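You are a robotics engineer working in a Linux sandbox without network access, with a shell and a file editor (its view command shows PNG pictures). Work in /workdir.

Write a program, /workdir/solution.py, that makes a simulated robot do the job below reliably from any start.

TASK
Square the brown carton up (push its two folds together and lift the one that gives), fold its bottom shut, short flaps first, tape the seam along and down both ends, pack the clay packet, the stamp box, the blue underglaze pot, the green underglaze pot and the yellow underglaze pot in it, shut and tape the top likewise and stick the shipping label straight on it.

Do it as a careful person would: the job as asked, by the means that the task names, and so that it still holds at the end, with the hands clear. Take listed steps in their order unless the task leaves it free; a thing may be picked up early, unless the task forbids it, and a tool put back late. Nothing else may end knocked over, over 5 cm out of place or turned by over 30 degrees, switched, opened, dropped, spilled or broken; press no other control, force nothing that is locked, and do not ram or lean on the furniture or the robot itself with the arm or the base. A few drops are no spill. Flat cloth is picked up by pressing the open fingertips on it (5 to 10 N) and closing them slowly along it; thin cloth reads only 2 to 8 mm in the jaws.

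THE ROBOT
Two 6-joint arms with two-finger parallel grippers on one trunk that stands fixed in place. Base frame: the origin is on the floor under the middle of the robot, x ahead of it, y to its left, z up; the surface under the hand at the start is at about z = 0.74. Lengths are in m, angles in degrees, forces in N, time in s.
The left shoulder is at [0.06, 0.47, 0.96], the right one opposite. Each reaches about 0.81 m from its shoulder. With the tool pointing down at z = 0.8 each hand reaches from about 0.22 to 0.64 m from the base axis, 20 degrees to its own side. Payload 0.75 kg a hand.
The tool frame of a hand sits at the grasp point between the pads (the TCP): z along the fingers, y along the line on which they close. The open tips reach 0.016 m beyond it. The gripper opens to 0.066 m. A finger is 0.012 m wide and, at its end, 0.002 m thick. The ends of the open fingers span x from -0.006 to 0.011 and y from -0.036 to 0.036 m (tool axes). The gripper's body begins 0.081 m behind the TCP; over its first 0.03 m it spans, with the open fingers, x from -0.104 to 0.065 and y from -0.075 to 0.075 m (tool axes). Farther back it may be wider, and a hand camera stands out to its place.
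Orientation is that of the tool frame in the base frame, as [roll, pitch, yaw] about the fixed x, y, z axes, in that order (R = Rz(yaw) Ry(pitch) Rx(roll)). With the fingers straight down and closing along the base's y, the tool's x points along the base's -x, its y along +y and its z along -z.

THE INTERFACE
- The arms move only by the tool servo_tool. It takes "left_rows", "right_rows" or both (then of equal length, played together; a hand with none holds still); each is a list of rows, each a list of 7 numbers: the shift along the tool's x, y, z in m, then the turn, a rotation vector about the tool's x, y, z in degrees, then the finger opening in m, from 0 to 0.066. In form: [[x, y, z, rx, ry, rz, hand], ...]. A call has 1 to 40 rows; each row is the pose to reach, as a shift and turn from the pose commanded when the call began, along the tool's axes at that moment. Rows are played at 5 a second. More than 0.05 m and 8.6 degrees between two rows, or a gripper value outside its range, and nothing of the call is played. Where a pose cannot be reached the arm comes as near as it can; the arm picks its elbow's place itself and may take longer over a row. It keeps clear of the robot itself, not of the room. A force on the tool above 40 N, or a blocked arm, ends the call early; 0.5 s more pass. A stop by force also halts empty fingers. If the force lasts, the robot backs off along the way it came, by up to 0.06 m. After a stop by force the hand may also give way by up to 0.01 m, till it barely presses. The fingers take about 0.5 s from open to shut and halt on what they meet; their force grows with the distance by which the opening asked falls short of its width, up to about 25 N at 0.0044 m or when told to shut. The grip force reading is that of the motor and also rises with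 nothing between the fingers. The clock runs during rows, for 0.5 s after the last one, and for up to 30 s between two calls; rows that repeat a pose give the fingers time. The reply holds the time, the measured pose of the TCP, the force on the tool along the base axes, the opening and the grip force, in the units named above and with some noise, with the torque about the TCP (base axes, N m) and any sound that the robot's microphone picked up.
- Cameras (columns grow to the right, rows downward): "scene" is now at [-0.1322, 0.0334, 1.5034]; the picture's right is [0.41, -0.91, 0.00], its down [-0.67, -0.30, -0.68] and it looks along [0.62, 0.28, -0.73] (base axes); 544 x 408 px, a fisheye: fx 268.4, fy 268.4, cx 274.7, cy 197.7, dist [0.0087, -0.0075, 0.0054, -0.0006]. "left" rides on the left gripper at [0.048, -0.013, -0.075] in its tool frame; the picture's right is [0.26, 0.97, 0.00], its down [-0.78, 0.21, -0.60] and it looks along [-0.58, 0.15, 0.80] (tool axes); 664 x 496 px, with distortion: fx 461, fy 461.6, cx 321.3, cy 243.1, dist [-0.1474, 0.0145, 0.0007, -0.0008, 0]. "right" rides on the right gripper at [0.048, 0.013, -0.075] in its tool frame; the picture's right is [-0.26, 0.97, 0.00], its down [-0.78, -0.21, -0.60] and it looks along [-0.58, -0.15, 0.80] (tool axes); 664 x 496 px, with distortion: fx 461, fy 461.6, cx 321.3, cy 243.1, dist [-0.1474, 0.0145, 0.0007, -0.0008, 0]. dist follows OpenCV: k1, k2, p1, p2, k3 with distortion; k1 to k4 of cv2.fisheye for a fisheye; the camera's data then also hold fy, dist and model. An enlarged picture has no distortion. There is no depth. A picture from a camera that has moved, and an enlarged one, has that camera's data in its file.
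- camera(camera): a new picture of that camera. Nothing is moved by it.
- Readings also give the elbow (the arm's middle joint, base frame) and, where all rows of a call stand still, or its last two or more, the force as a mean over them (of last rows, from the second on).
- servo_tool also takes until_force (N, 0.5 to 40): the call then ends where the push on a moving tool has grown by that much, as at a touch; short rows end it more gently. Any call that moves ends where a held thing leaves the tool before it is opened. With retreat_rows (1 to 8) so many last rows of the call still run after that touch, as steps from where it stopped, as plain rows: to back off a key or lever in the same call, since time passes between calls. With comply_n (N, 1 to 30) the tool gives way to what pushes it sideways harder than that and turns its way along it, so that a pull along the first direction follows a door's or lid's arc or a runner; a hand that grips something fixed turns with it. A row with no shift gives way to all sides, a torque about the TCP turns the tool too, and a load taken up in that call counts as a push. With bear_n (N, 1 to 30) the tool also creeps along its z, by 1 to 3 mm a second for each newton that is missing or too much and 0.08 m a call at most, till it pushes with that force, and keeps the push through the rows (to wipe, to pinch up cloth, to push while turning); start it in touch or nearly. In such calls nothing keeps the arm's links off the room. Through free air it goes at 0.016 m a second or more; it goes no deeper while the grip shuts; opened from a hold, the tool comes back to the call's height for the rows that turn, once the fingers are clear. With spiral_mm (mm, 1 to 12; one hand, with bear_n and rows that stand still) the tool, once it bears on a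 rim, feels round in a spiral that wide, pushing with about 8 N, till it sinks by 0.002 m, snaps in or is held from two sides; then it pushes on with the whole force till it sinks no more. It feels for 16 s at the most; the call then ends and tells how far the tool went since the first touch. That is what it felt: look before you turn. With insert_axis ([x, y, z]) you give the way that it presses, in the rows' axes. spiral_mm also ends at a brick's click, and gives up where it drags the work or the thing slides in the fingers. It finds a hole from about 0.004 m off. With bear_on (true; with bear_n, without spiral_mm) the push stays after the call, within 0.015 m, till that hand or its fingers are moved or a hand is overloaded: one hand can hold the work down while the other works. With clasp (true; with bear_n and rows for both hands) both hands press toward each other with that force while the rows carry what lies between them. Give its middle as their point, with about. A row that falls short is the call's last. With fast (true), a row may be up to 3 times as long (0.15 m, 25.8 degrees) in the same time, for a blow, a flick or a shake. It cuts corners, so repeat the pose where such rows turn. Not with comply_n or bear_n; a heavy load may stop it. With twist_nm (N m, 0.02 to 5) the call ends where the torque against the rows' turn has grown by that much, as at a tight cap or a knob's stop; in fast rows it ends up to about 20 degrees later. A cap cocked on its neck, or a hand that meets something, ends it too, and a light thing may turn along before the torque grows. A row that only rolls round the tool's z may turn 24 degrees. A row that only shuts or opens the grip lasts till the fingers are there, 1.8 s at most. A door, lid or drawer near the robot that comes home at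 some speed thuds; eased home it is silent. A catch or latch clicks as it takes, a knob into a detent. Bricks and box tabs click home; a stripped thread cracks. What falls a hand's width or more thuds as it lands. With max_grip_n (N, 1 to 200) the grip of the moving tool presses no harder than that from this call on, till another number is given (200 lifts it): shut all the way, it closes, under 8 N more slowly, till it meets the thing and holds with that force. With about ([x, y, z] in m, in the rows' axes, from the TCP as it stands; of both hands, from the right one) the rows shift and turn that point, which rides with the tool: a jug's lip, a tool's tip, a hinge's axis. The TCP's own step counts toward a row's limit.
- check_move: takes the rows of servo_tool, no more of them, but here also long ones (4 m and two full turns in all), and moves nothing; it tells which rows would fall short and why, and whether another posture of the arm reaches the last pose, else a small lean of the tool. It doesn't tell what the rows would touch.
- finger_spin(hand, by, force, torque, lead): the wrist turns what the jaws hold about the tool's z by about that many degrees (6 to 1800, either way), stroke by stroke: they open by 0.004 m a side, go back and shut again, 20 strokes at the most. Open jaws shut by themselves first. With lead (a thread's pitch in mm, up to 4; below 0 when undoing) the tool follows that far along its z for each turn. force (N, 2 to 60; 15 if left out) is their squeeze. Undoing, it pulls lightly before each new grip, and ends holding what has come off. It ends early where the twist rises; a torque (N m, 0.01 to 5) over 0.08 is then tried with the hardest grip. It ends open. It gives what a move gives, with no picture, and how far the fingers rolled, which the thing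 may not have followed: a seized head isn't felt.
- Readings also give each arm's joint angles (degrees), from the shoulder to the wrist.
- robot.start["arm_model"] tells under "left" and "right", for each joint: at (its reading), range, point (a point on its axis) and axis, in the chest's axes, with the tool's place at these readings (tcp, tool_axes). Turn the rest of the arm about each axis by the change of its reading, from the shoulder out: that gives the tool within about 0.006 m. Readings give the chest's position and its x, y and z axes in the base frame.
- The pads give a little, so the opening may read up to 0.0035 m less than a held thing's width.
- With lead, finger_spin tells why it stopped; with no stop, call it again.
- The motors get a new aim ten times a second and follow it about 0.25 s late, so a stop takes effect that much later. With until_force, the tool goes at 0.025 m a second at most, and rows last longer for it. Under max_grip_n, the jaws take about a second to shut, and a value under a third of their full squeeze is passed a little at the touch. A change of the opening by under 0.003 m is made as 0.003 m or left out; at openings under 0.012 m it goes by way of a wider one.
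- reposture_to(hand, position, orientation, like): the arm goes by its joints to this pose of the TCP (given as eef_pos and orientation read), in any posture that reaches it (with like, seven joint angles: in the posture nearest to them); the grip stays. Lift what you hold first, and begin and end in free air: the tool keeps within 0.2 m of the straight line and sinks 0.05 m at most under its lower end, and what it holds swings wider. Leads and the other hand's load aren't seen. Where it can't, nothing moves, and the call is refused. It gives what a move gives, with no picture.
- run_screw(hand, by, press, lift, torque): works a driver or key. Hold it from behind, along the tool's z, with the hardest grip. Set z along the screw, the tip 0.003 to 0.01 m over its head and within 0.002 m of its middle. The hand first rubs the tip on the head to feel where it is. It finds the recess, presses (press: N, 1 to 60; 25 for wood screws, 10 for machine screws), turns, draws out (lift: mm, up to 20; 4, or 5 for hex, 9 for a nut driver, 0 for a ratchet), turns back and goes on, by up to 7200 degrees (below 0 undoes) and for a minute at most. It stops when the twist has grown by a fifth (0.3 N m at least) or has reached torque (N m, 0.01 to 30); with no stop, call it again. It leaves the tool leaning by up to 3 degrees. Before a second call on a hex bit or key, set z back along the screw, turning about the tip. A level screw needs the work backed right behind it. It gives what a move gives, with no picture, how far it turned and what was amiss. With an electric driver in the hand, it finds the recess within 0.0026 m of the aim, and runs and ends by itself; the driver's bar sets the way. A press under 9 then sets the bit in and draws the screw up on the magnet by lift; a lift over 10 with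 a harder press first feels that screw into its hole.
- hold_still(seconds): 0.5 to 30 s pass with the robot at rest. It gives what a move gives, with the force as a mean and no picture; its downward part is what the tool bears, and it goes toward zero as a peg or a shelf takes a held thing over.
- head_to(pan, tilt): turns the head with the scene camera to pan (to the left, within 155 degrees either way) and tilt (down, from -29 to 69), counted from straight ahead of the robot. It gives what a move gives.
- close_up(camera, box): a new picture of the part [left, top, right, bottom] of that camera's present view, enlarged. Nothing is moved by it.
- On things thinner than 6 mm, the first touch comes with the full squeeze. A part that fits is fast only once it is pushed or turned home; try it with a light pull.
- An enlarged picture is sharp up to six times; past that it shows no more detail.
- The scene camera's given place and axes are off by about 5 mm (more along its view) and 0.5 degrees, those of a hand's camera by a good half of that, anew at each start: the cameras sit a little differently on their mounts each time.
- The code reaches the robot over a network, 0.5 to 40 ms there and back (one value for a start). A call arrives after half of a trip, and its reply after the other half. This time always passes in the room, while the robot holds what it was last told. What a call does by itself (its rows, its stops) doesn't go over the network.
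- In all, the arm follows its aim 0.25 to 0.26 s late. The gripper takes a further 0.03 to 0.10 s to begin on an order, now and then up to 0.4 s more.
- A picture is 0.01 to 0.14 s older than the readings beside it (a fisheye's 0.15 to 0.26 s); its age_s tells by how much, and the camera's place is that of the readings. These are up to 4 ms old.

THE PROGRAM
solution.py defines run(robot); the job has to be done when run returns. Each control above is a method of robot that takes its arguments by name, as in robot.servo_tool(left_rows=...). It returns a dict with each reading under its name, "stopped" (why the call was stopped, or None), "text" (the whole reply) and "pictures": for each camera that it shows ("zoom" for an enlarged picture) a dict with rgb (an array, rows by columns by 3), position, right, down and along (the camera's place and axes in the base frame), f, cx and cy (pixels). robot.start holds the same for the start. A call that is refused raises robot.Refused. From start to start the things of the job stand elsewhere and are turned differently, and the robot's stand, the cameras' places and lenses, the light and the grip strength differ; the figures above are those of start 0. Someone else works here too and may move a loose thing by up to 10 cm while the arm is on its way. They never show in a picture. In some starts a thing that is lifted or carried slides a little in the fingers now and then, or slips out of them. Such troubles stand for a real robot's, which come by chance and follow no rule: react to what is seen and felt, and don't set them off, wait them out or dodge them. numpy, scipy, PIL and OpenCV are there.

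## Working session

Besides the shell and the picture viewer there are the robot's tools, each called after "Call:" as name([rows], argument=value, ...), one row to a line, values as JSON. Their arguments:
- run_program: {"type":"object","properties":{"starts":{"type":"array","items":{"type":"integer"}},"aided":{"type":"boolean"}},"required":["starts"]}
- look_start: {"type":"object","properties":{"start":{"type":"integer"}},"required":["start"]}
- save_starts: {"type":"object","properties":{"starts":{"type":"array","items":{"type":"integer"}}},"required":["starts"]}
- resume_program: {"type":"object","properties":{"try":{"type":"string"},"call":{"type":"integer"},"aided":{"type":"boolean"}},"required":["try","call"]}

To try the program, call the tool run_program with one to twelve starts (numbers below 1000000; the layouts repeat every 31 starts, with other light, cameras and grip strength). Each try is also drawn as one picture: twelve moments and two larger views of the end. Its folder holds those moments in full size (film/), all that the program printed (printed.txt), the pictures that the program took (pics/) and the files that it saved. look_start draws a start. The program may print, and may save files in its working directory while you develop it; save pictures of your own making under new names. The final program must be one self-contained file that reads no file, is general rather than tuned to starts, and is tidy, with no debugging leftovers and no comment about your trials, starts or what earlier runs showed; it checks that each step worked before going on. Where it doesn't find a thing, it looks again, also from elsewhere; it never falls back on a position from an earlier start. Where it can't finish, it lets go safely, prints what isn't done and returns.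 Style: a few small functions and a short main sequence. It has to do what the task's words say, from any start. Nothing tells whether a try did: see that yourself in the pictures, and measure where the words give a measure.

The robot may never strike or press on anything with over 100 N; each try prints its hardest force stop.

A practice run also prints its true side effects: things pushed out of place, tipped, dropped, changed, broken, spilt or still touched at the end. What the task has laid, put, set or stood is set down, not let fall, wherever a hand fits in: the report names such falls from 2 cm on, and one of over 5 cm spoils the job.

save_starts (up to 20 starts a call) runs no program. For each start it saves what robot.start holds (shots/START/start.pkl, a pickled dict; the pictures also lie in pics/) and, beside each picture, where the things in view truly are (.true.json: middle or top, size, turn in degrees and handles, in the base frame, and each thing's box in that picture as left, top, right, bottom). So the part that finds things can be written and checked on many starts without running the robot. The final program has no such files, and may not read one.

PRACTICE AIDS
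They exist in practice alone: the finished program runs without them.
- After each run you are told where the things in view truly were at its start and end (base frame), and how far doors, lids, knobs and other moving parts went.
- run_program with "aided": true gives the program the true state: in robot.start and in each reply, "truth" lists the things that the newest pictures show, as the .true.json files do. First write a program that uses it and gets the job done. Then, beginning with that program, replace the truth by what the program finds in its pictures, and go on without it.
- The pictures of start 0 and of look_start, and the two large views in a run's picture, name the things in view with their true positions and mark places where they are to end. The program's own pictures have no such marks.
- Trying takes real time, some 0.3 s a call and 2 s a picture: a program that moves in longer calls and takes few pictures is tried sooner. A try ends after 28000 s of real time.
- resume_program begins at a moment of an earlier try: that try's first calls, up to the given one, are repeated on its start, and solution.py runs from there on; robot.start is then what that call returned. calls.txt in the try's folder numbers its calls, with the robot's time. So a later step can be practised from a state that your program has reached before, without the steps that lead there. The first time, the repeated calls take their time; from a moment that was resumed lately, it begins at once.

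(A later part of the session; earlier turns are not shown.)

```bash
cd /workdir; cat dev/p1_sight.py
```

```text
# ---------------------------------------------------------------- fitting shapes to pictures

# Points on a thing's edges, the edges' directions, the two faces that meet there, and points on its faces.
Shape = namedtuple('Shape', 'points tangents faces body')
# Where a thing stands, how it is turned, and how well its shape fits there (0 to 1).
Place = namedtuple('Place', 'p yaw score', defaults=(1,))


def line(a, b, count, face=Z, other=None):
    points = a + (b - a) * (np.arange(count)[:, None] + 0.5) / count
    return Shape(points, np.tile(unit(b - a), (count, 1)), np.tile([face, face if other is None else other], (count, 1, 1)), np.zeros((0, 3)))


def joined(*shapes):
    return Shape(*map(np.concatenate, zip(*shapes)))


def outline(corners, count):
    """A level polygon, seen from above."""
    shape = joined(*(line(a, b, count) for a, b in zip(corners, np.roll(corners, -1, axis=0))))
    middle = np.mean(corners, axis=0)
    return shape._replace(body=np.concatenate([middle + (shape.points[::2] - middle) * k for k in (0.5, 0.85)]))


def oblong(length, width, z, centre=ZERO):
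    return np.array([centre + (length * i / 2, width * j / 2, z) for i, j in ((1, 1), (-1, 1), (-1, -1), (1, -1))])


def disc(radius, centre):
    return outline(np.array([centre + heading(a) * radius for a in range(0, 360, 12)]), 1)


def walls(length, width, height, count):
    """The feet and the upright edges of a box on the table."""
    feet, out = oblong(length, width, TABLE), (Y, -X, -Y, X)
    shape = joined(*(line(feet[i], feet[(i + 1) % 4], count, out[i]) for i in range(4)),
                   *(line(feet[i], feet[i] + Z * height, count, out[i], out[i - 1]) for i in range(4)))
    return shape._replace(body=shape.points[:4 * count] * (0.8, 0.8, 1) + Z * height * 0.4)


def cuboid(length, width, height, count=6):
    return joined(outline(oblong(length, width, TABLE + height), count), walls(length, width, height, count // 2))


def hue_mask(picture, hues, saturations, values=(0.15, 2)):
    h, s, v = cv2.split(cv2.cvtColor(smooth(picture), cv2.COLOR_RGB2HSV))
    return (abs(wrap(h - np.mean(hues))) <= np.ptp(hues) / 2) & (s >= saturations[0]) & (s <= saturations[1]) & (v > values[0]) & (v < values[1])


def smooth(picture):
    return cv2.GaussianBlur(picture['rgb'].astype(np.float32) / 255, (0, 0), 0.8)


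def coloured(picture, colour):
    """The mask of one of the COLOURS. The green of the pot is told from the table's by how much purer it is."""
    mask = hue_mask(picture, *COLOURS[colour])
    if colour == 'green':
        purity = np.log(smooth(picture)[..., 1] + 0.05) - np.log(smooth(picture)[..., 0] + 0.05)
        table = coloured(picture, 'table')
        mask &= purity > 0.13 + (np.median(purity[table]) if table.mean() > 0.05 else 0.1)
    return mask


COLOURS = {'table': ((58, 175), (0.07, 0.45)), 'card': ((26, 44), (0.33, 0.75)), 'taped card': ((15, 46), (0.3, 1), (0.03, 2)),
           'orange': ((16, 38), (0.55, 1), (0.3, 2)),
           'red': ((-12, 13), (0.5, 1)), 'yellow': ((45, 66), (0.33, 1), (0.35, 2)), 'green': ((105, 170), (0.22, 1)),
           'blue': ((205, 250), (0.3, 1), (0.25, 2)), 'white': ((0, 360), (0, 0.09), (0.58, 2))}


def sampled(picture, image, points):
    """The image's values at these points of space; zero outside it."""
    pixels = project(picture, points).astype(np.float32).reshape(-1, points.shape[-2], 2)
    parts = [cv2.remap(image, part, None, cv2.INTER_LINEAR) for part in np.array_split(pixels, len(pixels) // 30000 + 1)]
    return np.concatenate(parts).reshape(points.shape[:-1] + image.shape[2:])


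def placed(vectors, yaws):
    c, s = (f(yaws).reshape((-1,) + (1,) * (vectors.ndim - 1)) for f in (cos, sin))
    x, y, z = np.moveaxis(vectors, -1, 0)
    return np.stack([c * x - s * y, s * x + c * y, z + 0 * c], axis=-1)


def contrast(picture, image, points, tangents, gap):
    """How much the two sides of each edge differ (0 to 1); what is hidden or out of view counts as undecided."""
    across = np.cross(tangents, points - picture['position'])
    across *= gap / np.linalg.norm(across, axis=-1, keepdims=True)
    a, b = (sampled(picture, image, points + side) for side in (across, -across))
    step = np.linalg.norm(a - b, axis=-1)
    return np.where(np.minimum(a[..., 0], b[..., 0]) <= 0, 0.35, step / (step + 12))


def features(picture, colour):
    """Lightness (below zero on the robot), two axes of colour and the mask of the colour looked for."""
    mask = cv2.GaussianBlur(coloured(picture, colour).astype(np.float32), (0, 0), 0.8)
    lab = cv2.cvtColor(smooth(picture), cv2.COLOR_RGB2Lab)
    robot = ((lab[..., 0] < 36) & (np.linalg.norm(lab[..., 1:], axis=-1) < 4.5) & (colour != 'white')).astype(np.uint8)
    robot = cv2.morphologyEx(robot, cv2.MORPH_OPEN, np.ones((4, 4)))
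    if picture['position'][2] > 1.4:
        cv2.fillPoly(robot, [project(picture, outline(PLATE * (0.5, 1, 1) + X * PLATE[0, 0] / 2, 12).points).astype(np.int32)], 1)
    lab[cv2.dilate(robot, np.ones((5, 5))) > 0, 0] = -1000
    return np.dstack([lab * np.float32([0.6, 1, 1]), mask * 15])


def rate(picture, image, shape, poses, gap):
    shift = (poses * (1, 1, 0))[:, None]
    points, tangents, faces, body = (placed(part, poses[:, 2]) for part in shape)
    seen = np.einsum('knfi,kni->knf', faces, picture['position'] - points - shift).max(axis=-1) > 0
    edges = np.sum(contrast(picture, image, points + shift, tangents, gap) * seen, axis=1) / seen.sum(axis=1)
    return 0.75 * edges + 0.25 * sampled(picture, image, body + shift)[..., 3].mean(axis=1) / 15


def fit(picture, shape, colour, guesses, span, turn):
    """The Place at which the shape fits best, within span and turn of one of the guesses."""
    image, radius = features(picture, colour), np.linalg.norm(shape.points[:, :2], axis=1).max()
    gap = np.clip(radius / 12, 0.003, 0.008)
    step = vec(gap, gap, np.degrees(gap / radius) * (turn > 0)) * 1.3

    def around(poses, counts):
        grid = np.stack(np.meshgrid(*(np.arange(-n, n + 1) for n in counts)), axis=-1).reshape(-1, 3)
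        return (poses[:, None] + grid * step).reshape(-1, 3)

    poses = around(np.array([(*g.p[:2], g.yaw) for g in guesses]), np.round(vec(span, span, turn) / np.maximum(step, 1e-9)))
    pixel = norm(guesses[0].p - picture['position']) / picture['f']
    for keep in (30, 12, 5, 2, 1):
        scores = np.concatenate([rate(picture, image, shape, part, max(gap, 1.2 * pixel)) for part in np.array_split(poses, len(poses) // 1500 + 1)])
        best = poses[np.argsort(-scores)[:keep]]
        step, gap = step / 2, max(gap / 2, 0.001)
        poses = np.unique(around(best, (1, 1, int(turn > 0))).round(6), axis=0)
    return Place(level(best[0], TABLE), best[0, 2], scores.max())


def blobs(picture, colour, z, least, most=1):
    """Places on the level z of the patches of that colour and size (m2), the largest first."""
    _, _, stats, middles = cv2.connectedComponentsWithStats(coloured(picture, colour).astype(np.uint8))
    points = on_level(picture, middles, z)
    areas = stats[:, cv2.CC_STAT_AREA] * np.sum((points - picture['position']) ** 2, axis=1) / picture['f'] ** 2
    return [Place(points[i], 0) for i in np.argsort(-areas) if i and least < areas[i] < most]


# ---------------------------------------------------------------- the head's camera

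# The robot's own base plate, on which the camera's place and colour cast are checked.
PLATE = oblong(0.4184, 1.2008, 0.8364, vec(-0.03, 0, 0))


def calibration(picture):
    """The shift, the turn and the colour gains that make the plate in the picture look as it is."""
    points, tangents, _, _ = joined(*(line(PLATE[i], PLATE[(i + 1) % 4], n) for i, n in enumerate((25, 40, 25, 60))))
    image = cv2.cvtColor(smooth(picture), cv2.COLOR_RGB2Lab)
    out, offsets, arms = np.cross(tangents, Z), np.linspace(-0.025, 0.025, 101), points - picture['position']
    profiles = np.mean([sampled(picture, image, (points + tangents * along)[:, None] + out[:, None] * offsets[:, None])
                        for along in np.linspace(-0.012, 0.012, 9)], axis=0)
    profiles = cv2.GaussianBlur(profiles, (9, 1), 2)
    steps = np.linalg.norm(profiles[:, 4:] - profiles[:, :-4], axis=-1)
    peaks = (steps[:, 1:-1] > 1.3) & (steps[:, 1:-1] >= steps[:, 2:]) & (steps[:, 1:-1] >= steps[:, :-2])
    misses = offsets[3:-3][peaks.argmax(axis=1)]
    normals = np.cross(tangents, arms)
    normals /= np.sum(normals * out, axis=1, keepdims=True)
    rows = np.hstack([normals * 0.005, np.cross(arms, normals) * np.radians(0.5)])
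    good = (profiles[..., 0].min(axis=1) > 0) & peaks.any(axis=1)
    error = least_squares(lambda e: np.r_[(rows @ e + misses)[good] / 0.001, e * 0.7], np.zeros(6), loss='cauchy').x
    grey = np.median(sampled(picture, smooth(picture), outline(oblong(0.14, 0.5, 0.833, X * 0.1), 12).body[None])[0], axis=0)
    return error[:3] * 0.005, turned(error[3:] * 0.5), np.float32(grey.mean() / grey)


def corrected(picture, shift=ZERO, turn=np.eye(3), gains=1):
    glare = np.clip((picture['rgb'].astype(np.float32) - 215) / 40, 0, 1)
    rgb = np.minimum(picture['rgb'] * (gains + (np.maximum(gains, 1) - gains) * glare), 255)
    return dict(picture, rgb=rgb, position=picture['position'] + shift,
                **{axis: turn @ picture[axis] for axis in ('right', 'down', 'along')})


# ---------------------------------------------------------------- finding the things

LENGTH, WIDTH, HEIGHT, FLAP, BOARD = 0.22, 0.15, 0.104, 0.075, 0.0035
BOTTOM_UP, TOP_UP = TABLE + 0.187, TABLE + 0.111

# The lying carton: the middle of its lowest wall, the way from its left fold to its right one, and how far it is open.
Tube = namedtuple('Tube', 'p yaw angle')
# The upright carton: the middle of its upper rim, and the ways of its long walls (to the left) and of its short walls (ahead).
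# The flaps' angles count inward from upright: the far one, the right one, the near one and the left one.
Box = namedtuple('Box', 'top t s flaps', defaults=(None,))


def box_at(top, degrees, skew=0):
    return Box(top, heading(degrees), heading(degrees - 90 + skew))


FLAT = outline(oblong(0.376, 0.259, TABLE + 0.009), 14)
LABEL = outline(oblong(0.114, 0.076, TABLE + 0.075), 10)
HUB = vec(0.129, 0.026, 0)
GUN = joined(disc(0.054, Z * 0.793)._replace(body=np.zeros((0, 3))), disc(0.0375, Z * 0.796), outline(oblong(0.13, 0.021, 0.784, vec(0.005, 0, 0) - HUB), 10))

# The width is what the jaws take, at the height grasp.
Kind = namedtuple('Kind', 'width length height grasp weight colour')
GOODS = {'stamp box': Kind(0.05, 0.075, 0.032, 0.031, 0.6, 'orange'), 'clay packet': Kind(0.052, 0.085, 0.038, 0.031, 3, 'white'),
         **{colour + ' pot': Kind(0.042, 0.042, 0.046, 0.038, 0.8, colour) for colour in ('yellow', 'blue', 'green')}}


def from_above(picture, colour, xs, ys):
    """The mask of a colour on a grid of the table's level."""
    return sampled(picture, coloured(picture, colour).astype(np.float32), np.stack(np.broadcast_arrays(xs[:, None], ys, TABLE), axis=-1)) > 0.5


def find_table(picture):
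    """The near edge and the left edge of the work table."""
    xs, ys = np.arange(0.2, 0.7, 0.004), np.arange(-0.5, 0.6, 0.004)
    green = from_above(picture, 'table', xs, ys)
    near = xs[np.argmax(green[:, ys < 0.22].mean(axis=1) > 0.2)]
    return near, ys[green[(xs > near) & (xs < near + 0.3)].mean(axis=0) > 0.3].max(initial=0)


def best_fit(picture, shape, colour, guesses, span, turn, least=0.45):
    place = fit(picture, shape, colour, guesses[:5], span, turn) if guesses else None
    return place if place and place.score > least else None


def find_flat(picture, near, left):
    xs, ys = np.arange(near, near + 0.42, 0.005), np.arange(-0.65, left, 0.005)
    i, j = np.nonzero(from_above(picture, 'card', xs, ys))
    guesses = [Place(vec(np.median(xs[i]), np.median(ys[j]), TABLE), -70)] if len(i) > 1000 else []
    return best_fit(picture, FLAT, 'card', guesses, 0.06, 90)


def find_label(picture):
    guesses = [g for g in blobs(picture, 'white', LABEL.points[0, 2], 0.002, 0.012) if 0.4 < g.p[0] < 0.8 and -0.15 < g.p[1] < 0.4]
    return best_fit(picture, LABEL, 'white', guesses, 0.03, 50, 0.55)


def find_gun(picture):
    guesses = [g for g in blobs(picture, 'red', 0.796, 0.0015) if g.p[1] < -0.25]
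    place = best_fit(picture, GUN, 'red', guesses, 0.015, 70)
    return place and place._replace(p=level(place.p - rot(Z, place.yaw) @ HUB, TABLE + 0.029))


def fit_good(picture, name, guesses, span, turn):
    kind = GOODS[name]
    if kind.width == kind.length:
        return best_fit(picture, disc(kind.width / 2, Z * (TABLE + kind.height)), kind.colour, guesses, span, 0, 0.55)
    return best_fit(picture, cuboid(kind.width, kind.length, kind.height), kind.colour, guesses, span, turn, 0.4)


def find_good(picture, name, allowed):
    """Where one of the goods stands, among the points that are allowed."""
    orange = GOODS[name].colour == 'orange'
    guesses = [g for g in blobs(picture, GOODS[name].colour, TABLE + 0.03, 0.0002 if orange else 0.0005, 0.008) if allowed(g.p)]
    return fit_good(picture, name, guesses, 0.04 if orange else 0.02, 90)


def carton_faces(foot, t, s, up, height, flaps):
    """A corner and two sides of each wall and each upper flap, for many cartons at once. A flap's angle counts inward."""
    corners = [foot + t * i * (LENGTH + BOARD) / 2 + s * j * (WIDTH + BOARD) / 2 for i, j in ((1, 1), (-1, 1), (-1, -1), (1, -1), (1, 1))]
    faces = []
    for k, (a, b) in enumerate(zip(corners, corners[1:])):
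        rise, angle = up * (height - 0.004 * (k % 2)), flaps[:, k:k + 1]
        inward = np.cross(b - a, up) / norm((b - a)[0])
        faces += [(a, b - a, rise), (a + rise + up * sin(angle) * BOARD, b - a, FLAP * (up * cos(angle) + inward * sin(angle)))]
    return np.array([np.broadcast_arrays(*face) for face in faces], np.float32).transpose(2, 0, 1, 3)


def standing(z, numbers):
    """The numbers are x, y, the seam's heading, the skew and the four flaps' angles."""
    box = box_at(numbers[:, :2] @ [X, Y] + Z * TABLE, numbers[:, 2:3], numbers[:, 3:4])
    return carton_faces(*box[:3], Z, z - TABLE, numbers[:, 4:])


def lying(numbers):
    """The numbers are those of a Tube."""
    yaw, angle = numbers[:, 2:3], numbers[:, 3:4]
    s, up = heading(yaw) * cos(angle) + Z * sin(angle), heading(yaw - 90)
    foot = numbers[:, :2] @ [X, Y] + Z * (TABLE + 0.006) + s * WIDTH / 2 - up * 0.131
    return carton_faces(foot, heading(yaw), s, up, BOTTOM_UP - TABLE, 0 * numbers)


def in_view(picture, faces, points):
    sides = np.concatenate([faces[:, :, 1:], np.cross(faces[:, :, 1:2], faces[:, :, 2:])], axis=2)
    eye, seen = ((p - faces[:, :, :1]) @ np.linalg.inv(sides) for p in (np.float32(picture['position']), points[:, None]))
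    share = eye[..., 2:] / (eye[..., 2:] - seen[..., 2:] + 1e-9)
    across, along, _ = np.moveaxis(abs(eye + (seen - eye) * share - 0.5), -1, 0)
    return ~np.any((share[..., 0] < 0.992) & (across < 0.51) & (along < 0.51), axis=1)


def edge_fit(picture, image, faces, gap):
    """How much better than chance the edges in view show in the picture. A hinge counts as far as its flap is bent."""
    steps = (np.arange(8) + 0.5) / 8
    marks = np.float32([(1, *pair) for step in steps for pair in ((step, 0), (step, 1), (0, step), (1, step))])
    points = (marks @ faces).reshape(len(faces), -1, 3)
    tangents = (np.tile(np.float32([Y, Y, Z, Z]), (len(steps), 1)) @ faces).reshape(points.shape)
    weights = np.tile([(1, 0, 0.5, 0.5), (1, 1, 0.5, 0.5)], (len(faces), 4, len(steps)))
    weights[:, 1::2, ::4] = np.linalg.norm(np.cross(faces[:, 1::2, 2], unit(faces[0, 0, 2])), axis=-1)[..., None] / FLAP
    weights = weights.reshape(len(faces), -1) * in_view(picture, faces, points)
    return np.mean((contrast(picture, image, points, tangents, gap) - 0.35) * weights, axis=1) * 2


def outline_fit(picture, image, faces):
    """How much more card than other things the faces cover in the picture, as a share of the carton's size."""
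    gain = cv2.resize((image[..., 3] / 7.5 - 1) * (image[..., 0] > 0), None, fx=0.25, fy=0.25, interpolation=cv2.INTER_AREA)
    corners = project(picture, np.array([(1, 0, 0), (1, 1, 0), (1, 1, 1), (1, 0, 1)]) @ faces)
    gains = []
    for quads in np.int32(corners.reshape(len(faces), -1, 4, 2) * 4 - 6):
        cover = np.zeros(gain.shape, np.uint8)
        for quad in quads:
            cv2.fillConvexPoly(cover, quad, 1, shift=4)
        gains.append(gain[cover > 0].sum())
    return np.array(gains) / (0.25 * 0.25 * picture['f'] / norm(faces[0, 0, 0] - picture['position'])) ** 2


def fit_carton(picture, faces_of, guess, spread):
    """The numbers, about spread from the guess, at which faces_of(numbers) is most like the picture, and how well its edges show."""
    image, random = features(picture, 'taped card'), np.random.default_rng(0)
    middle, scatter = np.zeros(len(guess)), np.eye(len(guess)) * 4
    for gap in np.geomspace(0.009, 0.0018, 22):
        tries = random.multivariate_normal(middle, scatter, 240)
        faces = faces_of(guess + tries * spread)
        edges = edge_fit(picture, image, faces, gap)
        scores = edges + outline_fit(picture, image, faces) * gap * 50 - 0.005 * np.log1p(tries ** 2).sum(axis=1)
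        best = np.argsort(-scores)[:24]
        scatter = 0.5 * scatter + 0.5 * (tries[best] - middle).T @ (tries[best] - middle) / len(best)
        middle = tries[best].mean(axis=0)
    return guess + middle * spread, edges[best].mean()


def find_tube(picture, guess, spread):
    for scale in (1, 6):
        numbers, score = fit_carton(picture, lying, vec(*guess.p[:2], *guess[1:]), np.maximum(spread, vec(0.005, 0.005, 2, 4) * (scale - 1)))
        if score > 0.045:
            return Tube(level(numbers, TABLE), *numbers[2:])


def find_box(picture, guess):
    z = guess.top[2]
    for spread in (vec(0.012, 0.012, 5, 5, *[8] * 4), vec(0.04, 0.04, 14, 8, *[15] * 4)):
        numbers, score = fit_carton(picture, partial(standing, z), vec(*guess.top[:2], azimuth(guess.t), 0, *guess.flaps), spread)
        log('   score', round(score, 3), ii(numbers[4:]))
        if score > 0.045:
            return box_at(level(numbers, z), *numbers[2:4])._replace(flaps=numbers[4:])


# A thing on the table that hands and carton are to stay clear of; its length lies along yaw.
Block = namedtuple('Block', 'p yaw length width height')


def clearance(points, blocks):
    """The least distance of the points from the blocks; below zero inside."""
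    least = 1
    for block in blocks:
        q = abs((np.reshape(points, (-1, 3)) - level(block.p, TABLE)) @ rot(Z, block.yaw)) - (block.length / 2, block.width / 2, block.height)
        least = min(least, np.min(np.linalg.norm(np.maximum(q, 0), axis=1) + np.minimum(q.max(axis=1), 0)))
    return least


class Bench:
    """What has been seen of the table and the things on it."""

    def __init__(self, bot):
        self.bot, self.goods, self.tube, self.box = bot, {}, None, None
        bot.rest(*bot.arms)
        bot.look()
        self.near, self.left = find_table(bot.scene)
        self.label = bot.find('label', find_label, vec(self.near + 0.33, self.left - 0.18, TABLE + 0.07), 0.22)
        self.see_gun()
        self.see_flat()
        picture = bot.zoom(vec(self.near + 0.2, self.left - 0.22, TABLE), 0.34)
        for name in GOODS:
            self.goods[name] = self.seek(picture, name) or self.see_good(name)

    def see_gun(self):
        self.gun = self.bot.find('tape gun', find_gun, vec(self.near + 0.23, self.left - 0.84, TABLE), 0.3, [self.bot.right])
        return self.gun

    def see_flat(self):
        self.flat = self.bot.find('carton', lambda picture: find_flat(picture, self.near, self.left),
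                                  vec(self.near + 0.19, self.left - 0.5, TABLE), 0.38, self.bot.arms)
        return self.flat

    def see_tube(self, spread):
        self.bot.rest(*self.bot.arms)
        self.tube = self.bot.find('carton', lambda picture: find_tube(picture, self.tube, spread), self.tube.p + heading(self.tube.yaw) * 0.05, 0.28)
        return self.tube

    def see_box(self, long, short, free=None):
        """Look at the upright carton, whose flaps should stand at these angles; the free arms (else both) make way."""
        self.bot.rest(*(self.bot.arms if free is None else free))
        far, near = np.broadcast_to(long, 2)
        guess = self.box._replace(flaps=(far, short, near, short))
        self.box = self.bot.find('carton', lambda picture: find_box(picture, guess), guess.top - Z * 0.05, 0.24)
        return self.box

    def station(self, z):
        """Where the carton is shut and taped."""
        return box_at(vec(max(0.39, self.near + 0.09), -0.09, z), 138)

    def packing_place(self):
        x = max(0.36, self.near + 0.05)
        return box_at(vec(x, 0.06 + (x - 0.36) / 2, TOP_UP), 90)

    def seek(self, picture, name):
        last = self.goods.get(name)

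        def allowed(p):
            on_table = 0.2 < p[0] < self.near + 0.43 and -0.35 < p[1] < self.left
            return (on_table or (last and norm((p - last.p)[:2]) < 0.14)) and clearance(level(p, TABLE), self.blocks(name)[1:]) > 0.005 and norm(p - level(self.feeder().p, p[2])) > 0.055
        return find_good(picture, name, allowed)

    def see_good(self, name, free=()):
        last = self.goods.get(name)
        point, radius = (last.p, 0.2) if last else (vec(self.near + 0.2, self.left - 0.3, TABLE), 0.4)
        self.goods[name] = self.bot.find(name, lambda picture: self.seek(picture, name), point, radius, free)
        return self.goods[name]

    def feeder(self):
        return Block(self.label.p + heading(self.label.yaw) * 0.014, self.label.yaw, 0.145, 0.12, 0.078)

    def blocks(self, but=None):
        return [self.feeder()] + [Block(place.p, place.yaw, *GOODS[name][:3]) for name, place in self.goods.items() if name != but]
```

```bash
cd /workdir; cat dev/p2_flat.py dev/p2_moves.py dev/dbg.py; cat dev/f.sh dev/b.sh dev/l.sh
```

```text
# ---------------------------------------------------------------- the lying carton

def together(steps):
    return {arm: [step[arm] for step in steps] for arm in steps[0]}


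def on_flat(flat, spot):
    return level(flat.p + rot(Z, flat.yaw) @ spot, FLAT.points[0, 2])


def slide_flat(bot, flat, goal, spots):
    """Press the fingertips on {arm: spot of the carton} and slide it to goal."""
    def ways(share, force, rise=0.0):
        at = Place(flat.p + (goal.p - flat.p + np.clip((goal.p - flat.p) / 2, -0.006, 0.006)) * share, flat.yaw + (goal.yaw - flat.yaw) * share)
        return {arm: arm.touch(on_flat(at, spot) + Z * rise, frame(-Z, x=level(arm.shoulder - on_flat(at, spot))), 0.02, -Z * force)
                for arm, spot in spots.items()}

    bot.swing(ways(0, 0, 0.14))
    bot.fly(ways(0, 0, 0.025))
    bot.move(together([ways(share, 8) for share in np.linspace(0, 1, 9)]), 0.07)
    bot.fly(together([ways(1, 0), ways(1, 0, 0.14)]))


def bring_flat_in(bot, bench):
    """Slide the flat carton to where both hands reach its folds, clear of the feeder and the tape gun."""
    x = max(bench.near + 0.035, np.clip(bench.label.p[0] - 0.225, 0.33, max(0.38, bench.near + 0.07)))
    hub = bench.gun.p + rot(Z, bench.gun.yaw) @ HUB
    goal = Place(vec(x, max(-0.13, hub[1] + 0.34, bench.gun.p[1] + 0.29), TABLE), -90)
    for _ in range(5):
        bot.rest(*bot.arms)
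        flat = bench.see_flat()
        log(bot.n, 'flat', mm(flat.p - goal.p), round(flat.yaw))
        if abs(flat.p - goal.p)[0] < 0.01 and abs(flat.p - goal.p)[1] < 0.025 and abs(flat.yaw - goal.yaw) < 7:
            return

        def effort(arm, spot):
            points = [on_flat(at, spot) for at in (flat, goal)]
            return max(norm((p - arm.shoulder)[:2]) + (p[0] < bench.near + 0.02) for p in points)

        spots = {arm: min((vec(-x * arm.sign, y, 0) for x, y in product((0.14, 0.1), (-0.08, 0, 0.08))), key=lambda spot: effort(arm, spot))
                 for arm in bot.arms}
        if max(effort(*choice) for choice in spots.items()) < 0.67:
            slide_flat(bot, flat, goal, spots)
        else:
            slide_flat(bot, flat, goal._replace(yaw=flat.yaw), {bot.right: ZERO})
    raise Failure('the flat carton cannot be slid into place')


class Folds:
    """The poses of both hands on the lying carton: the left one stops the left fold, the right one takes the right fold round."""

    def __init__(self, bot, tube):
        self.left, self.right, self.u = bot.left, bot.right, heading(tube.yaw)
        self.stop, self.foot = tube.p - self.u * 0.113 + Z * 0.002, tube.p + self.u * LENGTH / 2 + Z * BOARD

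    def wall(self, angle, radius=WIDTH):
        return (self.u * cos(angle) + Z * sin(angle)) * radius

    def side_by_side(self, angle, push):
        R = frame(sloped(-self.u, 54), x=-Z)
        return at_tip(self.foot + self.wall(angle) + R @ X * 0.006, R, 0.05, push)

    def astride(self, angle, push):
        """The fold in the jaws, which open as it does."""
        slope, opening = np.interp(angle, (84, 100, 135), (42, 56, 68)), np.interp(angle, (42, 60, 88, 100), (0.022, 0.034, 0.054, OPEN))
        R, steep = frame(sloped(-self.u, slope), x=np.cross(self.u, Z)), max(angle, slope)
        depth = opening * cos(slope) / sin(steep) - BOARD / np.tan(np.radians(steep / 2))
        tip = self.foot + self.wall(angle) - self.wall(steep, depth) + self.wall(steep - 90, BOARD)
        return at_tip(tip, R, opening, push, across=-opening / 2 * np.sign(R[2, 1]))

    def ways(self, hold, angle, force=0, down=0, out=0, up=0):
        along = unit(self.u * LENGTH + self.wall(angle))
        R = frame(sloped(self.u, np.interp(angle, (11, 43, 85), (65, 58, 43))), x=np.cross(self.u, Z))
        ways = {self.left: at_tip(self.stop, R, 0, self.u * force - Z * min(3, max(down, force / 6))), self.right: hold(angle, -along * force - Z * down)}
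        return {arm: way._replace(p=way.p - self.u * out * arm.sign + Z * up) for arm, way in ways.items()}

    def felt(self, direction):
        """Take over from the hands where the flat carton's folds are in that direction."""
        missed = [direction * ((arm.p - way.p) @ direction) for arm, way in self.ways(self.side_by_side, 2).items()]
        self.stop, self.foot = self.stop + missed[0], self.foot + missed[1]


def lift_fold(bot, folds):
    """Push the folds together, with the fingertips on the table, and lift the right one."""
    ways = partial(folds.ways, folds.side_by_side)
    bot.swing(ways(2, out=0.03, up=0.12))
    bot.fly(ways(2, out=0.025, up=0.025), 0.1)
    bot.move(ways(2, 0, 3, out=0.025, up=-0.002), 0.04)
    folds.felt(Z)
    bot.move(ways(2, 7, 2), 0.04)
    folds.felt(folds.u)
    bot.move(ways(2, 18, 2), 0.04)
    bot.move(together([ways(*pose) for pose in ((7, 18), (13, 16), (25, 11), (45, 7), (62, 5), (82, 4))]), 0.05)
    bot.call('hold_still', seconds=2)
    bot.fly(together([ways(60, out=0.04, up=0.01), ways(60, out=0.07, up=0.13)]), 0.1)


def overfold(bot, folds, start, seconds):
    """Take the lifted fold and press the carton over as far as it goes, so that it springs back to square."""
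    left, right = bot.arms
    ways = partial(folds.ways, folds.astride)

    def wide(pose):
        return {left: pose[left], right: pose[right]._replace(grip=OPEN)}

    bot.swing(wide(ways(start, out=0.04, up=0.13)))
    bot.fly(wide(ways(start, out=0.035, up=0.02)), 0.1)
    bot.move(together([{left: ways(start, out=0.015)[left], right: wide(ways(start))[right]}] + [ways(start, force) for force in (0, 1, 2, 3)]), 0.04)
    bot.move(together([ways(angle, 4, np.interp(angle, (84, 96), (0, 7))) for angle in (*np.linspace(start, 60, 4), 70, 80, 88, 96)]), 0.05)
    bot.angles()
    bot.move({left: ways(96, out=0.05)[left], right: folds.astride(99, -folds.u * 2 - Z * 9)}, 0.08)
    bot.move({left: ways(96, out=0.15, up=0.1)[left], right: [folds.astride(angle, -folds.u * 2 - Z * down) for angle, down in ((101, 8), (110, 5), (122, 3), (135, 3))]}, 0.08)
    bot.move({right: Way(push=-Z * 14)})
    bot.call('hold_still', seconds=seconds)
    bot.move({right: [folds.astride(angle, -Z * down) for angle, down in ((133, 3), (120, 2), (108, 2), (98, 1))]
              + [wide(ways(98, out=0.02 + gap, up=gap))[right] for gap in (0.015, 0.08)]}, 0.07)


def open_carton(bot, bench):
    """Lift the fold, and fold the carton over till it stays square by itself."""
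    for attempt in range(3):
        if not bench.tube or bench.tube.angle < 18:
            bring_flat_in(bot, bench)
            bench.tube = Tube(bench.flat.p - heading(bench.flat.yaw) * (WIDTH / 2 + 0.01), bench.flat.yaw, 33)
            lift_fold(bot, Folds(bot, bench.tube))
            bench.see_tube(vec(0.003, 0.008, 2, 1.5))
        else:
            overfold(bot, Folds(bot, bench.tube), bench.tube.angle, 5)
            bench.tube = bench.tube._replace(p=bench.tube.p + heading(bench.tube.yaw) * 0.01, angle=91)
            if bench.see_tube(vec(0.005, 0.008, 2, 3)).angle > 82:
                return
    raise Failure('the carton does not open')


def stand_up(bot, bench):
    """Pinch the upper bottom flap, draw the carton nearer and tip it over its far end, so that it stands bottom up."""
    right, tube, depth = bot.right, bench.tube, WIDTH + 0.005
    ahead, across = heading(tube.yaw + 90), heading(tube.yaw)

    def way(edge, tilt, slope, grip=0, out=ZERO):
        hinge = edge - sloped(ahead, tilt) * 0.187 + sloped(ahead, tilt - 90) * depth
        return Way(hinge - sloped(ahead, slope) * 0.05 + out, frame(sloped(ahead, slope), x=across), grip)

    start = tube.p + ahead * 0.131 + across * WIDTH * cos(tube.angle)
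    end = start - ahead * (start[0] + depth / 2 - bench.station(0).top[0] - 0.01)
    before = way(start, 0, 25, OPEN, -sloped(ahead, 25) * 0.06 - Z * 0.035)
    bot.swing({right: before._replace(p=before.p + Z * 0.1)})
    bot.fly({right: before}, 0.1)
    bot.move({right: [way(start, 0, 25, grip, -Z * down) for grip, down in ((OPEN, 0.018), (0.04, 0.01), (0.02, 0), (0, 0), (0, 0), (0, 0), (0, 0))]}, 0.05)
    bot.move({right: [way(start, 15, 40), way((start + end) / 2, 24, 52), way(end, 27, 52)]})
    bot.angles()
    bot.move({right: [way(end, tilt, slope, 0, -Z * down) for tilt, slope, down in
                      ((35, 54, 0.007), (45, 57, 0.009), (60, 59, 0.009), (75, 60, 0.006), (90, 60, 0))]})
    bot.move({right: [Way(grip=0.04), Way()]})
    bot.fly({right: right.touch(right.goal.p - right.goal.R @ Z * 0.07, right.goal.R)})
    bench.box = box_at(level(end + ahead * depth / 2, BOTTOM_UP), tube.yaw + 180)


# ---------------------------------------------------------------- moving the upright carton

DIAGONAL, SLANT = 0.1383, 34.7
CLASP_DEPTH = 0.066


def along_short_flaps(bot, box, angle, radius, opening, lift=0):
    """Each hand along a short flap that leans outward by angle, the flap between its jaws."""
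    ways = {}
    for arm in bot.arms:
        along = Z * cos(angle) + np.cross(Z, box.s) * arm.sign * sin(angle)
        aslant = 0.27 if arm is bot.right else 0
        R = frame(box.s * aslant - along, x=-box.s)
        ways[arm] = arm.touch(box.top - Z * 0.004 + box.t * arm.sign * LENGTH / 2 + along * radius + R @ Z * TIP, R, opening, Z * lift)
    return ways


def only(arms, ways):
    return {arm: ways[arm] for arm in arms}


def pinch_short_flaps(bot, arms, box, angle):
    bot.swing(only(arms, along_short_flaps(bot, box, angle, 0.14, OPEN)))
    bot.fly(only(arms, along_short_flaps(bot, box, angle, 0.055, OPEN)), 0.1)
    bot.move({arm: [Way(grip=grip) for grip in (0.045, 0.03, 0.02, 0.012, 0, 0, 0)] for arm in arms})


def bend_short_flaps(bot, box, start, end):
    bot.move(together([along_short_flaps(bot, box, angle, 0.055, 0) for angle in np.linspace(start, end, 6)]), 0.06)


def carry(bot, box, goal, angle, lift=0.5):
    """Move the carton, and shear it, by its pinched short flaps."""
    turns = [wrap(azimuth(b) - azimuth(a)) for a, b in zip(box[1:3], goal[1:3])]
    path = [Box(box.top + (goal.top - box.top) * k + Z * 0.003, rot(Z, turns[0] * k) @ box.t, rot(Z, turns[1] * k) @ box.s) for k in np.linspace(0, 1, 7)]
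    bot.move(together([along_short_flaps(bot, at, angle, 0.055, 0, lift) for at in path] + [along_short_flaps(bot, goal, angle, 0.055, 0)]), 0.06)


def let_go_of_short_flaps(bot, arms, box, angle):
    bot.move(only(arms, together([along_short_flaps(bot, box, angle, radius, opening)
                                  for radius, opening in ((0.055, 0.02), (0.055, 0.04), (0.055, 0.06), (0.14, 0.06))])), 0.1)


def skew(box):
    """By how much the short walls are turned from square."""
    return wrap(azimuth(box.s) - azimuth(box.t) + 90)


def near_to(box, goal):
    return norm(box.top - goal.top) < 0.02 and abs(wrap(azimuth(box.t) - azimuth(goal.t))) < 4 and abs(skew(box)) < 4


def bring_to(bot, bench, goal, long):
    """Stand the open carton at goal."""
    for _ in range(4):
        if near_to(bench.see_box(long, 0), goal):
            return
        pinch_short_flaps(bot, bot.arms, bench.box, 0)
        carry(bot, bench.box, goal, 0, 0.5 if bench.goods else 2)
        let_go_of_short_flaps(bot, bot.arms, goal, 0)
        bench.box = goal
    raise Failure('the carton cannot be moved into place')


def clasp(bot, centre, direction, roll, force=0, gap=0.0, tilt=6):
    """The open jaws astride two opposite corners; at roll 0 the cameras are up, at -180 down."""
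    ways = {}
    for arm in bot.arms:
        out = heading(direction) * arm.sign
        R = rot(np.cross(out, Z), tilt) @ rot(heading(direction), roll) @ frame(-out, x=Z)
        ways[arm] = at_tip(centre + out * (DIAGONAL - 0.02 + gap), R, 0.04, -out * force)
    return ways


def turn_over(bot, bench):
    """Clasp the carton by two corners, lift it, roll it over and set it on its bottom."""
    box = bench.see_box(90, 90)
    centre, direction = box.top - Z * CLASP_DEPTH, azimuth(box.t) - SLANT
    air = vec(max(0.38, bench.near + 0.06), -0.04, 0.99)
    end = level(air, TABLE + CLASP_DEPTH + 0.008)
    bot.swing(clasp(bot, centre + Z * 0.08, direction, 12, 0, 0.07))
    bot.fly(clasp(bot, centre, direction, 12, 0, 0.05))
    bot.move(clasp(bot, centre, direction, 12, 15), 0.04)
    log('   clasp', *bot.arms); bot.angles()
    bot.move(together([clasp(bot, *pose, 15) for pose in ((centre + Z * 0.04, direction, 12), (air, 100, 12), (air, 100, -78), (air, 100, -168), (end + Z * 0.03, 100, -168))]))
    log('   turned', *bot.arms); bot.angles()
    bot.move(clasp(bot, end, 100, -168, 15), 0.04)
    log('   set', *bot.arms); bot.angles()
    bot.fly(together([clasp(bot, end, 100, -168), clasp(bot, end + Z * 0.01, 100, -168, 0, 0.05), clasp(bot, end + Z * 0.12, 100, -168, 0, 0.07, 30)]), 0.1)
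    bench.box = box_at(level(air, TOP_UP), 75)

# ---- DEV ONLY
import builtins, json, pickle
np.set_printoptions(precision=4, suppress=True, linewidth=200)
LOG = None
RESUME = None
CHECK = 0
def log(*a):
    global LOG
    if LOG is None: LOG = open('log.txt', 'w')
    builtins.print(*a, file=LOG, flush=True)
def where():
    import traceback; return '>'.join(f.name for f in traceback.extract_stack() if 'solution' in f.filename and f.name not in('run','main','play','move','call','where','<lambda>','<genexpr>'))
def mm(v): return ','.join(str(int(round(x * 1000))) for x in v)
def ii(v): return ','.join(str(int(round(x))) for x in v)
Arm.__str__ = lambda s: f"{s.side[0].upper()} p{mm(s.p)} e{mm(s.p-s.goal.p)} r{ii(rotvec(s.R@s.goal.R.T))} f{ii(s.force)} w{s.width*1000:.0f} q{ii(s.q)} |"
_Robot = Robot
class Robot(_Robot):
    tag = bench = None
    def snap(s, cam='scene'): return s.call('camera', camera=cam)['pictures'][cam]
    def __init__(s, api):
        s.n = 0; s.last = api.start; s.quiet = False; s.mem = {}; s.heard = []
        if RESUME:
            s.api = api; st = pickle.loads(RESUME); s.n = st['n']; s.mem = st['mem']
            s.left, s.right = Arm.__new__(Arm), Arm.__new__(Arm); s.arms = (s.left, s.right)
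            for a, k in zip(s.arms, ('left', 'right')): a.hold(0, ZERO, ZERO); a.__dict__.update(st[k]); a.goal = Way(*a.goal); a.goal_q = a.q
            s.scene = dict(st['scene'], rgb=np.zeros((408, 544, 3), np.uint8)); s.correction = st.get('correction', (ZERO, np.eye(3), np.ones(3, np.float32)))
            if st.get('bench'):
                s.bench = Bench.__new__(Bench); s.bench.__dict__.update(dict(tube=None, box=None)); s.bench.__dict__.update({k: ({'tube': Tube, 'box': Box}.get(k, Place)(*v) if isinstance(v, tuple) else {n: Place(*p) for n, p in v.items()} if isinstance(v, dict) else v) for k, v in st['bench'].items()}, bot=s)
        else: super().__init__(api)
        s.sf = open('state.pkl', 'wb'); s.tf = open('truth.pkl', 'wb')
    def save(s):
        st = dict(n=s.n, mem=s.mem, scene={k: v for k, v in (s.scene or {}).items() if k != 'rgb'}, correction=s.correction, bench=s.bench and {k: (tuple(v) if isinstance(v, tuple) else {n: tuple(p) for n, p in v.items()} if isinstance(v, dict) else v) for k, v in s.bench.__dict__.items() if k != 'bot'}, **{a.side: dict(a.__dict__, goal=tuple(a.goal)) for a in s.arms})
        pickle.dump(st, s.sf); s.sf.flush()
    def call(s, name, **kw):
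        if name == 'servo_tool' and CHECK:
            t = s.api.check_move(**{k: v for k, v in kw.items() if k.endswith('rows')})['text']
            if 'short' in t.replace('no row falls short','') or CHECK>1: log('   ? ', s.n + 1, where(), t[:400].replace('\n',' '))
        s.save(); s.n += 1
        r = s.last = super().call(name, **kw)
        if name in ('camera', 'close_up'):
            for k, p in r['pictures'].items(): pickle.dump(dict(n=s.n, cam=k, tag=s.tag, truth=r.get('truth'), pic=dict(p, rgb=cv2.imencode('.png', p['rgb'])[1]), correction=s.correction, arms=[(a.p, a.R, a.width, a.q) for a in s.arms]), s.tf); s.tf.flush()
        if name == 'servo_tool':
            extra = [l for l in r['text'].split('\n') if l and not l.startswith(('t:', 'left', 'right', 'chest', 'head', 'stops so far', 'truth'))]
            if extra: log('   !', s.n, where(), *[e[:300] for e in extra])
        return r
    def play(s, steps, options):
        for a in steps[0]:
            q = a.goal_q
            for i, st in enumerate(steps):
                q2 = a.solve(st[a].p, st[a].R, q)
                if q2 is None: log('   ! no IK', s.n + 1, a.side, i, mm(st[a].p), 'd', round(norm(st[a].p - st[a].R @ Z * HAND - a.shoulder), 3), where()); break
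                if np.abs(q2 - q).max() > 40: log('   ! jump', s.n + 1, a.side, i, ii(q), ii(q2))
                q = q2
        ok = super().play(steps, options)
        if not s.quiet or ok: log(s.n, *steps[0])
        return ok
    def truth(s):
        t = s.last.get('truth') or []
        return {x['name']: x for x in t}
    def angles(s):
        T = s.truth()
        log('   T', ' '.join(sorted(''.join(w[0] for w in k.split()[2:4]) + '=' + str(round(t['now'])) for k, t in T.items() if 'now' in t)), *[(mm(t.get('centre', t.get('top'))), t.get('yaw'), t.get('tilt')) for k, t in T.items() if k in ('brown carton', 'brown carton inside')])
    def st(s, box, k=''):
        T = s.truth(); B = lambda p: mm([(np.array(p) - box.top) @ a for a in (box.t, box.s, Z)])
        log(k, *[n[0] + ':' + B(T['brown carton ' + n + ' wall']['centre']) for n in ('left', 'right') if 'brown carton ' + n + ' wall' in T], *[a.side[0].upper() + B(a.tip()) + ' e' + mm(a.p - a.goal.p) for a in s.arms],
            ' '.join(sorted(''.join(w[0] for w in k.split()[2:4]) + '=' + str(round(t['now'])) for k, t in T.items() if 'now' in t and 'back wall' not in k and 'right wall' not in k)))
    def gun(s):
        t = s.truth().get('red tape gun'); log('   G', t and {k: v for k, v in t.items() if k in ('centre', 'yaw', 'tilt', 'handles', 'foot_top_z')})
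    def parts(s, word='carton'):
        for k, t in s.truth().items():
            if word in k: log('   P', k, *[t[x] for x in ('centre', 'top', 'size', 'yaw', 'tilt', 'now', 'foot_top_z') if x in t])
def rep(b,box,k=''):
    R=b.right; g=b.truth().get('red tape gun'); T=b.truth()
    ang=' '.join(sorted(''.join(w[0] for w in n.split()[2:4])+'='+str(round(t['now'])) for n,t in T.items() if 'now' in t and 'back wall' not in n and 'right wall' not in n))
    B=lambda p:mm([(np.array(p)-box.top)@a for a in(box.t,box.s,Z)])
    if not g: return log(k,'no gun',ang)
    h=np.array(g['handles'][0]); d=unit(np.array(g['centre'])-h); G0=R.R@GUN_GRIP.R.T; gz=unit(np.cross(d,G0[:,1])); gx=cos(11)*d-sin(11)*np.cross(gz,d); gy=np.cross(gz,gx)
    log(k,'true',B(h+gx*ROLLER[0]+gy*ROLLER[1]),'be',round(np.degrees(np.arctan2(-gx[2],-gx@box.t))),'read',B(R.p+R.R@R.lever),'w',round(R.width*1e4),*[n[0]+':'+B(T['brown carton '+n+' wall']['centre']) for n in('left',) if 'brown carton '+n+' wall' in T],*[x for x in ang.split() if 5<int(x[3:])<87])
def loadpic(f):
    p = json.load(open(f[:-4] + '.json')); p['rgb'] = cv2.imread(f)[..., ::-1].copy()
    for k in ('position', 'right', 'down', 'along'): p[k] = np.array(p[k])
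    return p
def run(api):
    b = Robot(api)
    try: main(b)
    except Failure as e:
        import traceback; log('FAILURE', e, [(f.name, f.lineno) for f in traceback.extract_tb(e.__traceback__)][1:])
    finally: b.save()
def true_goods(b):
    b.snap(); out={}
    for k,t in b.truth().items():
        n=k.replace(' underglaze','')
        if n in GOODS: out[n]=Place(np.array(t['centre']),t['yaw'] if 'pot' not in n else 90)
    return out
def true_box(b,z=None,near=110):
    b.snap(); T=b.truth(); C=lambda n:T.get('brown carton'+n) and np.array(T['brown carton'+n]['centre'])
    f,k,l,r=C(''),C(' back wall'),C(' left wall'),C(' right wall')
    if f is not None and k is not None: c=(f+k)/2; az=azimuth(f-k)+90
    elif l is not None and r is not None: c=(l+r)/2; az=azimuth(l-r)
    else: log('   no walls',[n for n in T if 'carton' in n]); return Box(*b.mem['box'])
    box=box_at(level(c,z or c[2]+.052),near+wrap(az-near,180)); b.mem['box']=tuple(box); log('   box',mm(box.top),round(azimuth(box.t),1),'c',mm(c),*([round(azimuth(l-r)%180,1)] if l is not None and r is not None else [])); return box
def true_roller(b,box):
    b.snap(); R=b.right; g=b.truth().get('red tape gun')
    h=np.array(g['handles'][0]); d=unit(np.array(g['centre'])-h); G0=R.R@GUN_GRIP.R.T; gz=unit(np.cross(d,G0[:,1])); gx=cos(11)*d-sin(11)*np.cross(gz,d); gy=np.cross(gz,gx)
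    return (h+gx*ROLLER[0]+gy*ROLLER[1]-box.top)@np.column_stack([box.t,box.s,Z])

def _tube(b):
    T=b.truth(); t=T.get('brown carton'); a=[(x['now'] if 'back' not in k else 180-x['now']) for k,x in T.items() if k.endswith('wall') and 'now' in x]
    return t and a and Tube(level(t['centre'],TABLE),t['yaw'],a[0])
def _box(T,guess):
    C=lambda n:T.get('brown carton'+n) and np.array(T['brown carton'+n]['centre']); y=(T.get('brown carton') or T.get('brown carton inside') or {}).get('yaw')
    a=[(x['now'] if 'back' not in k else 180-x['now']) for k,x in T.items() if k.endswith('wall') and 'now' in x]
    if y is None or not a: return None
    up=1 if guess.top[2]>.9 else -1; u=heading(y); n=heading(y+90*up); v=heading(y+a[0]*up)
    cs=[c+d for c,d in((C(''),v*.075+n*.00175),(C(' back wall'),-v*.075-n*.00175),(C(' left wall'),u*.1117),(C(' right wall'),-u*.1117)) if c is not None]
    A=lambda v,near:v*np.sign(v@near)
    return Box(level(np.mean(cs,axis=0),guess.top[2]),A(u,guess.t),A(v,guess.s))
def see_tube(s,*a,f=Bench.see_tube):
    b=s.bot; b.tag=('tube',tuple(s.tube))
    try: x=f(s,*a)
    finally: b.tag=None
    t=_tube(b); log(b.n,'tube',mm(x.p),ii(x[1:]),*(['err',mm((x.p-t.p)[:2]),ii([x.yaw-t.yaw,x.angle-t.angle])] if t else [])); return x
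def see_box(s,long,short,*a,f=Bench.see_box,**k):
    b=s.bot; L=np.broadcast_to(long,2); b.tag=('box',tuple(s.box._replace(flaps=(L[0],short,L[1],short))))
    try: x=f(s,long,short,*a,**k)
    finally: b.tag=None
    t=_box(b.truth(),x); log(b.n,'box',mm(x.top),round(azimuth(x.t)),'skew',round(skew(x)),*(['err',mm((x.top-t.top)[:2]),ii([azimuth(x.t)-azimuth(t.t),skew(x)-skew(t)])] if t else []),ii(x.flaps),flapstr(b)); return x
def flapstr(b): return ' '.join(sorted(''.join(w[0] for w in k.split()[2:4])+'='+str(round(t['now'])) for k,t in b.truth().items() if 'now' in t and 'wall' not in k and abs(t['now'])>2))
Bench.see_tube=see_tube; Bench.see_box=see_box
#!/bin/bash
# f.sh [LAST] [RUNDIR CALL [FIRST]] : build the full sequence
cd /workdir; dev/b.sh full $2 $3; printf "\nFIRST='%s'; LAST='%s'\n" "$4" "${1/-/}" >> solution.py
#!/bin/bash
# b.sh NAME [RUN CALL]
cd /workdir; cat dev/p?_*.py dev/dbg.py > dev/all.py; cat dev/all.py dev/$1.py > solution.py
if [ -n "$2" ]; then python3 - "$2" "$3" <<'PY'
import sys,glob,pickle
sys.path.insert(0,'/workdir/dev')
d=sorted(glob.glob(f'/workdir/runs/{sys.argv[1]}*'))[0]
f=open(d+'/state.pkl','rb'); st=[]
while True:
    try: st.append(pickle.load(f))
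    except EOFError: break
st=[x for x in st if x['n']==int(sys.argv[2])][-1]
open('/workdir/solution.py','a').write(f'\nRESUME = {pickle.dumps(st)!r}\n'); print(d)
PY
fi
python3 -m py_compile solution.py
#!/bin/bash
# l.sh RUN [start ...] : logs from the line matching $F on
r=$1; shift; for d in /workdir/runs/$r*; do s=${d##*start}; if [ $# = 0 ] || [[ " $* " == *" $s "* ]]; then echo "== ${d##*/}"; cat $d/log.txt | sed -n "/${F:-.}/,\$p" | grep -v "${V:-^   seen\|^   grip\|^   down}" | sed 's/ [a-z][bt]=-\?0\b//g; s/(the readings.*//; s/; the commanded pose.*//; s/np.float64//g' | if [ -n "$Q" ]; then cat; else sed 's/ q[-0-9,]*//g'; fi | cut -c1-${W:-200} | head -${N:-200}; tail -5 $d/printed.txt; fi; done
```

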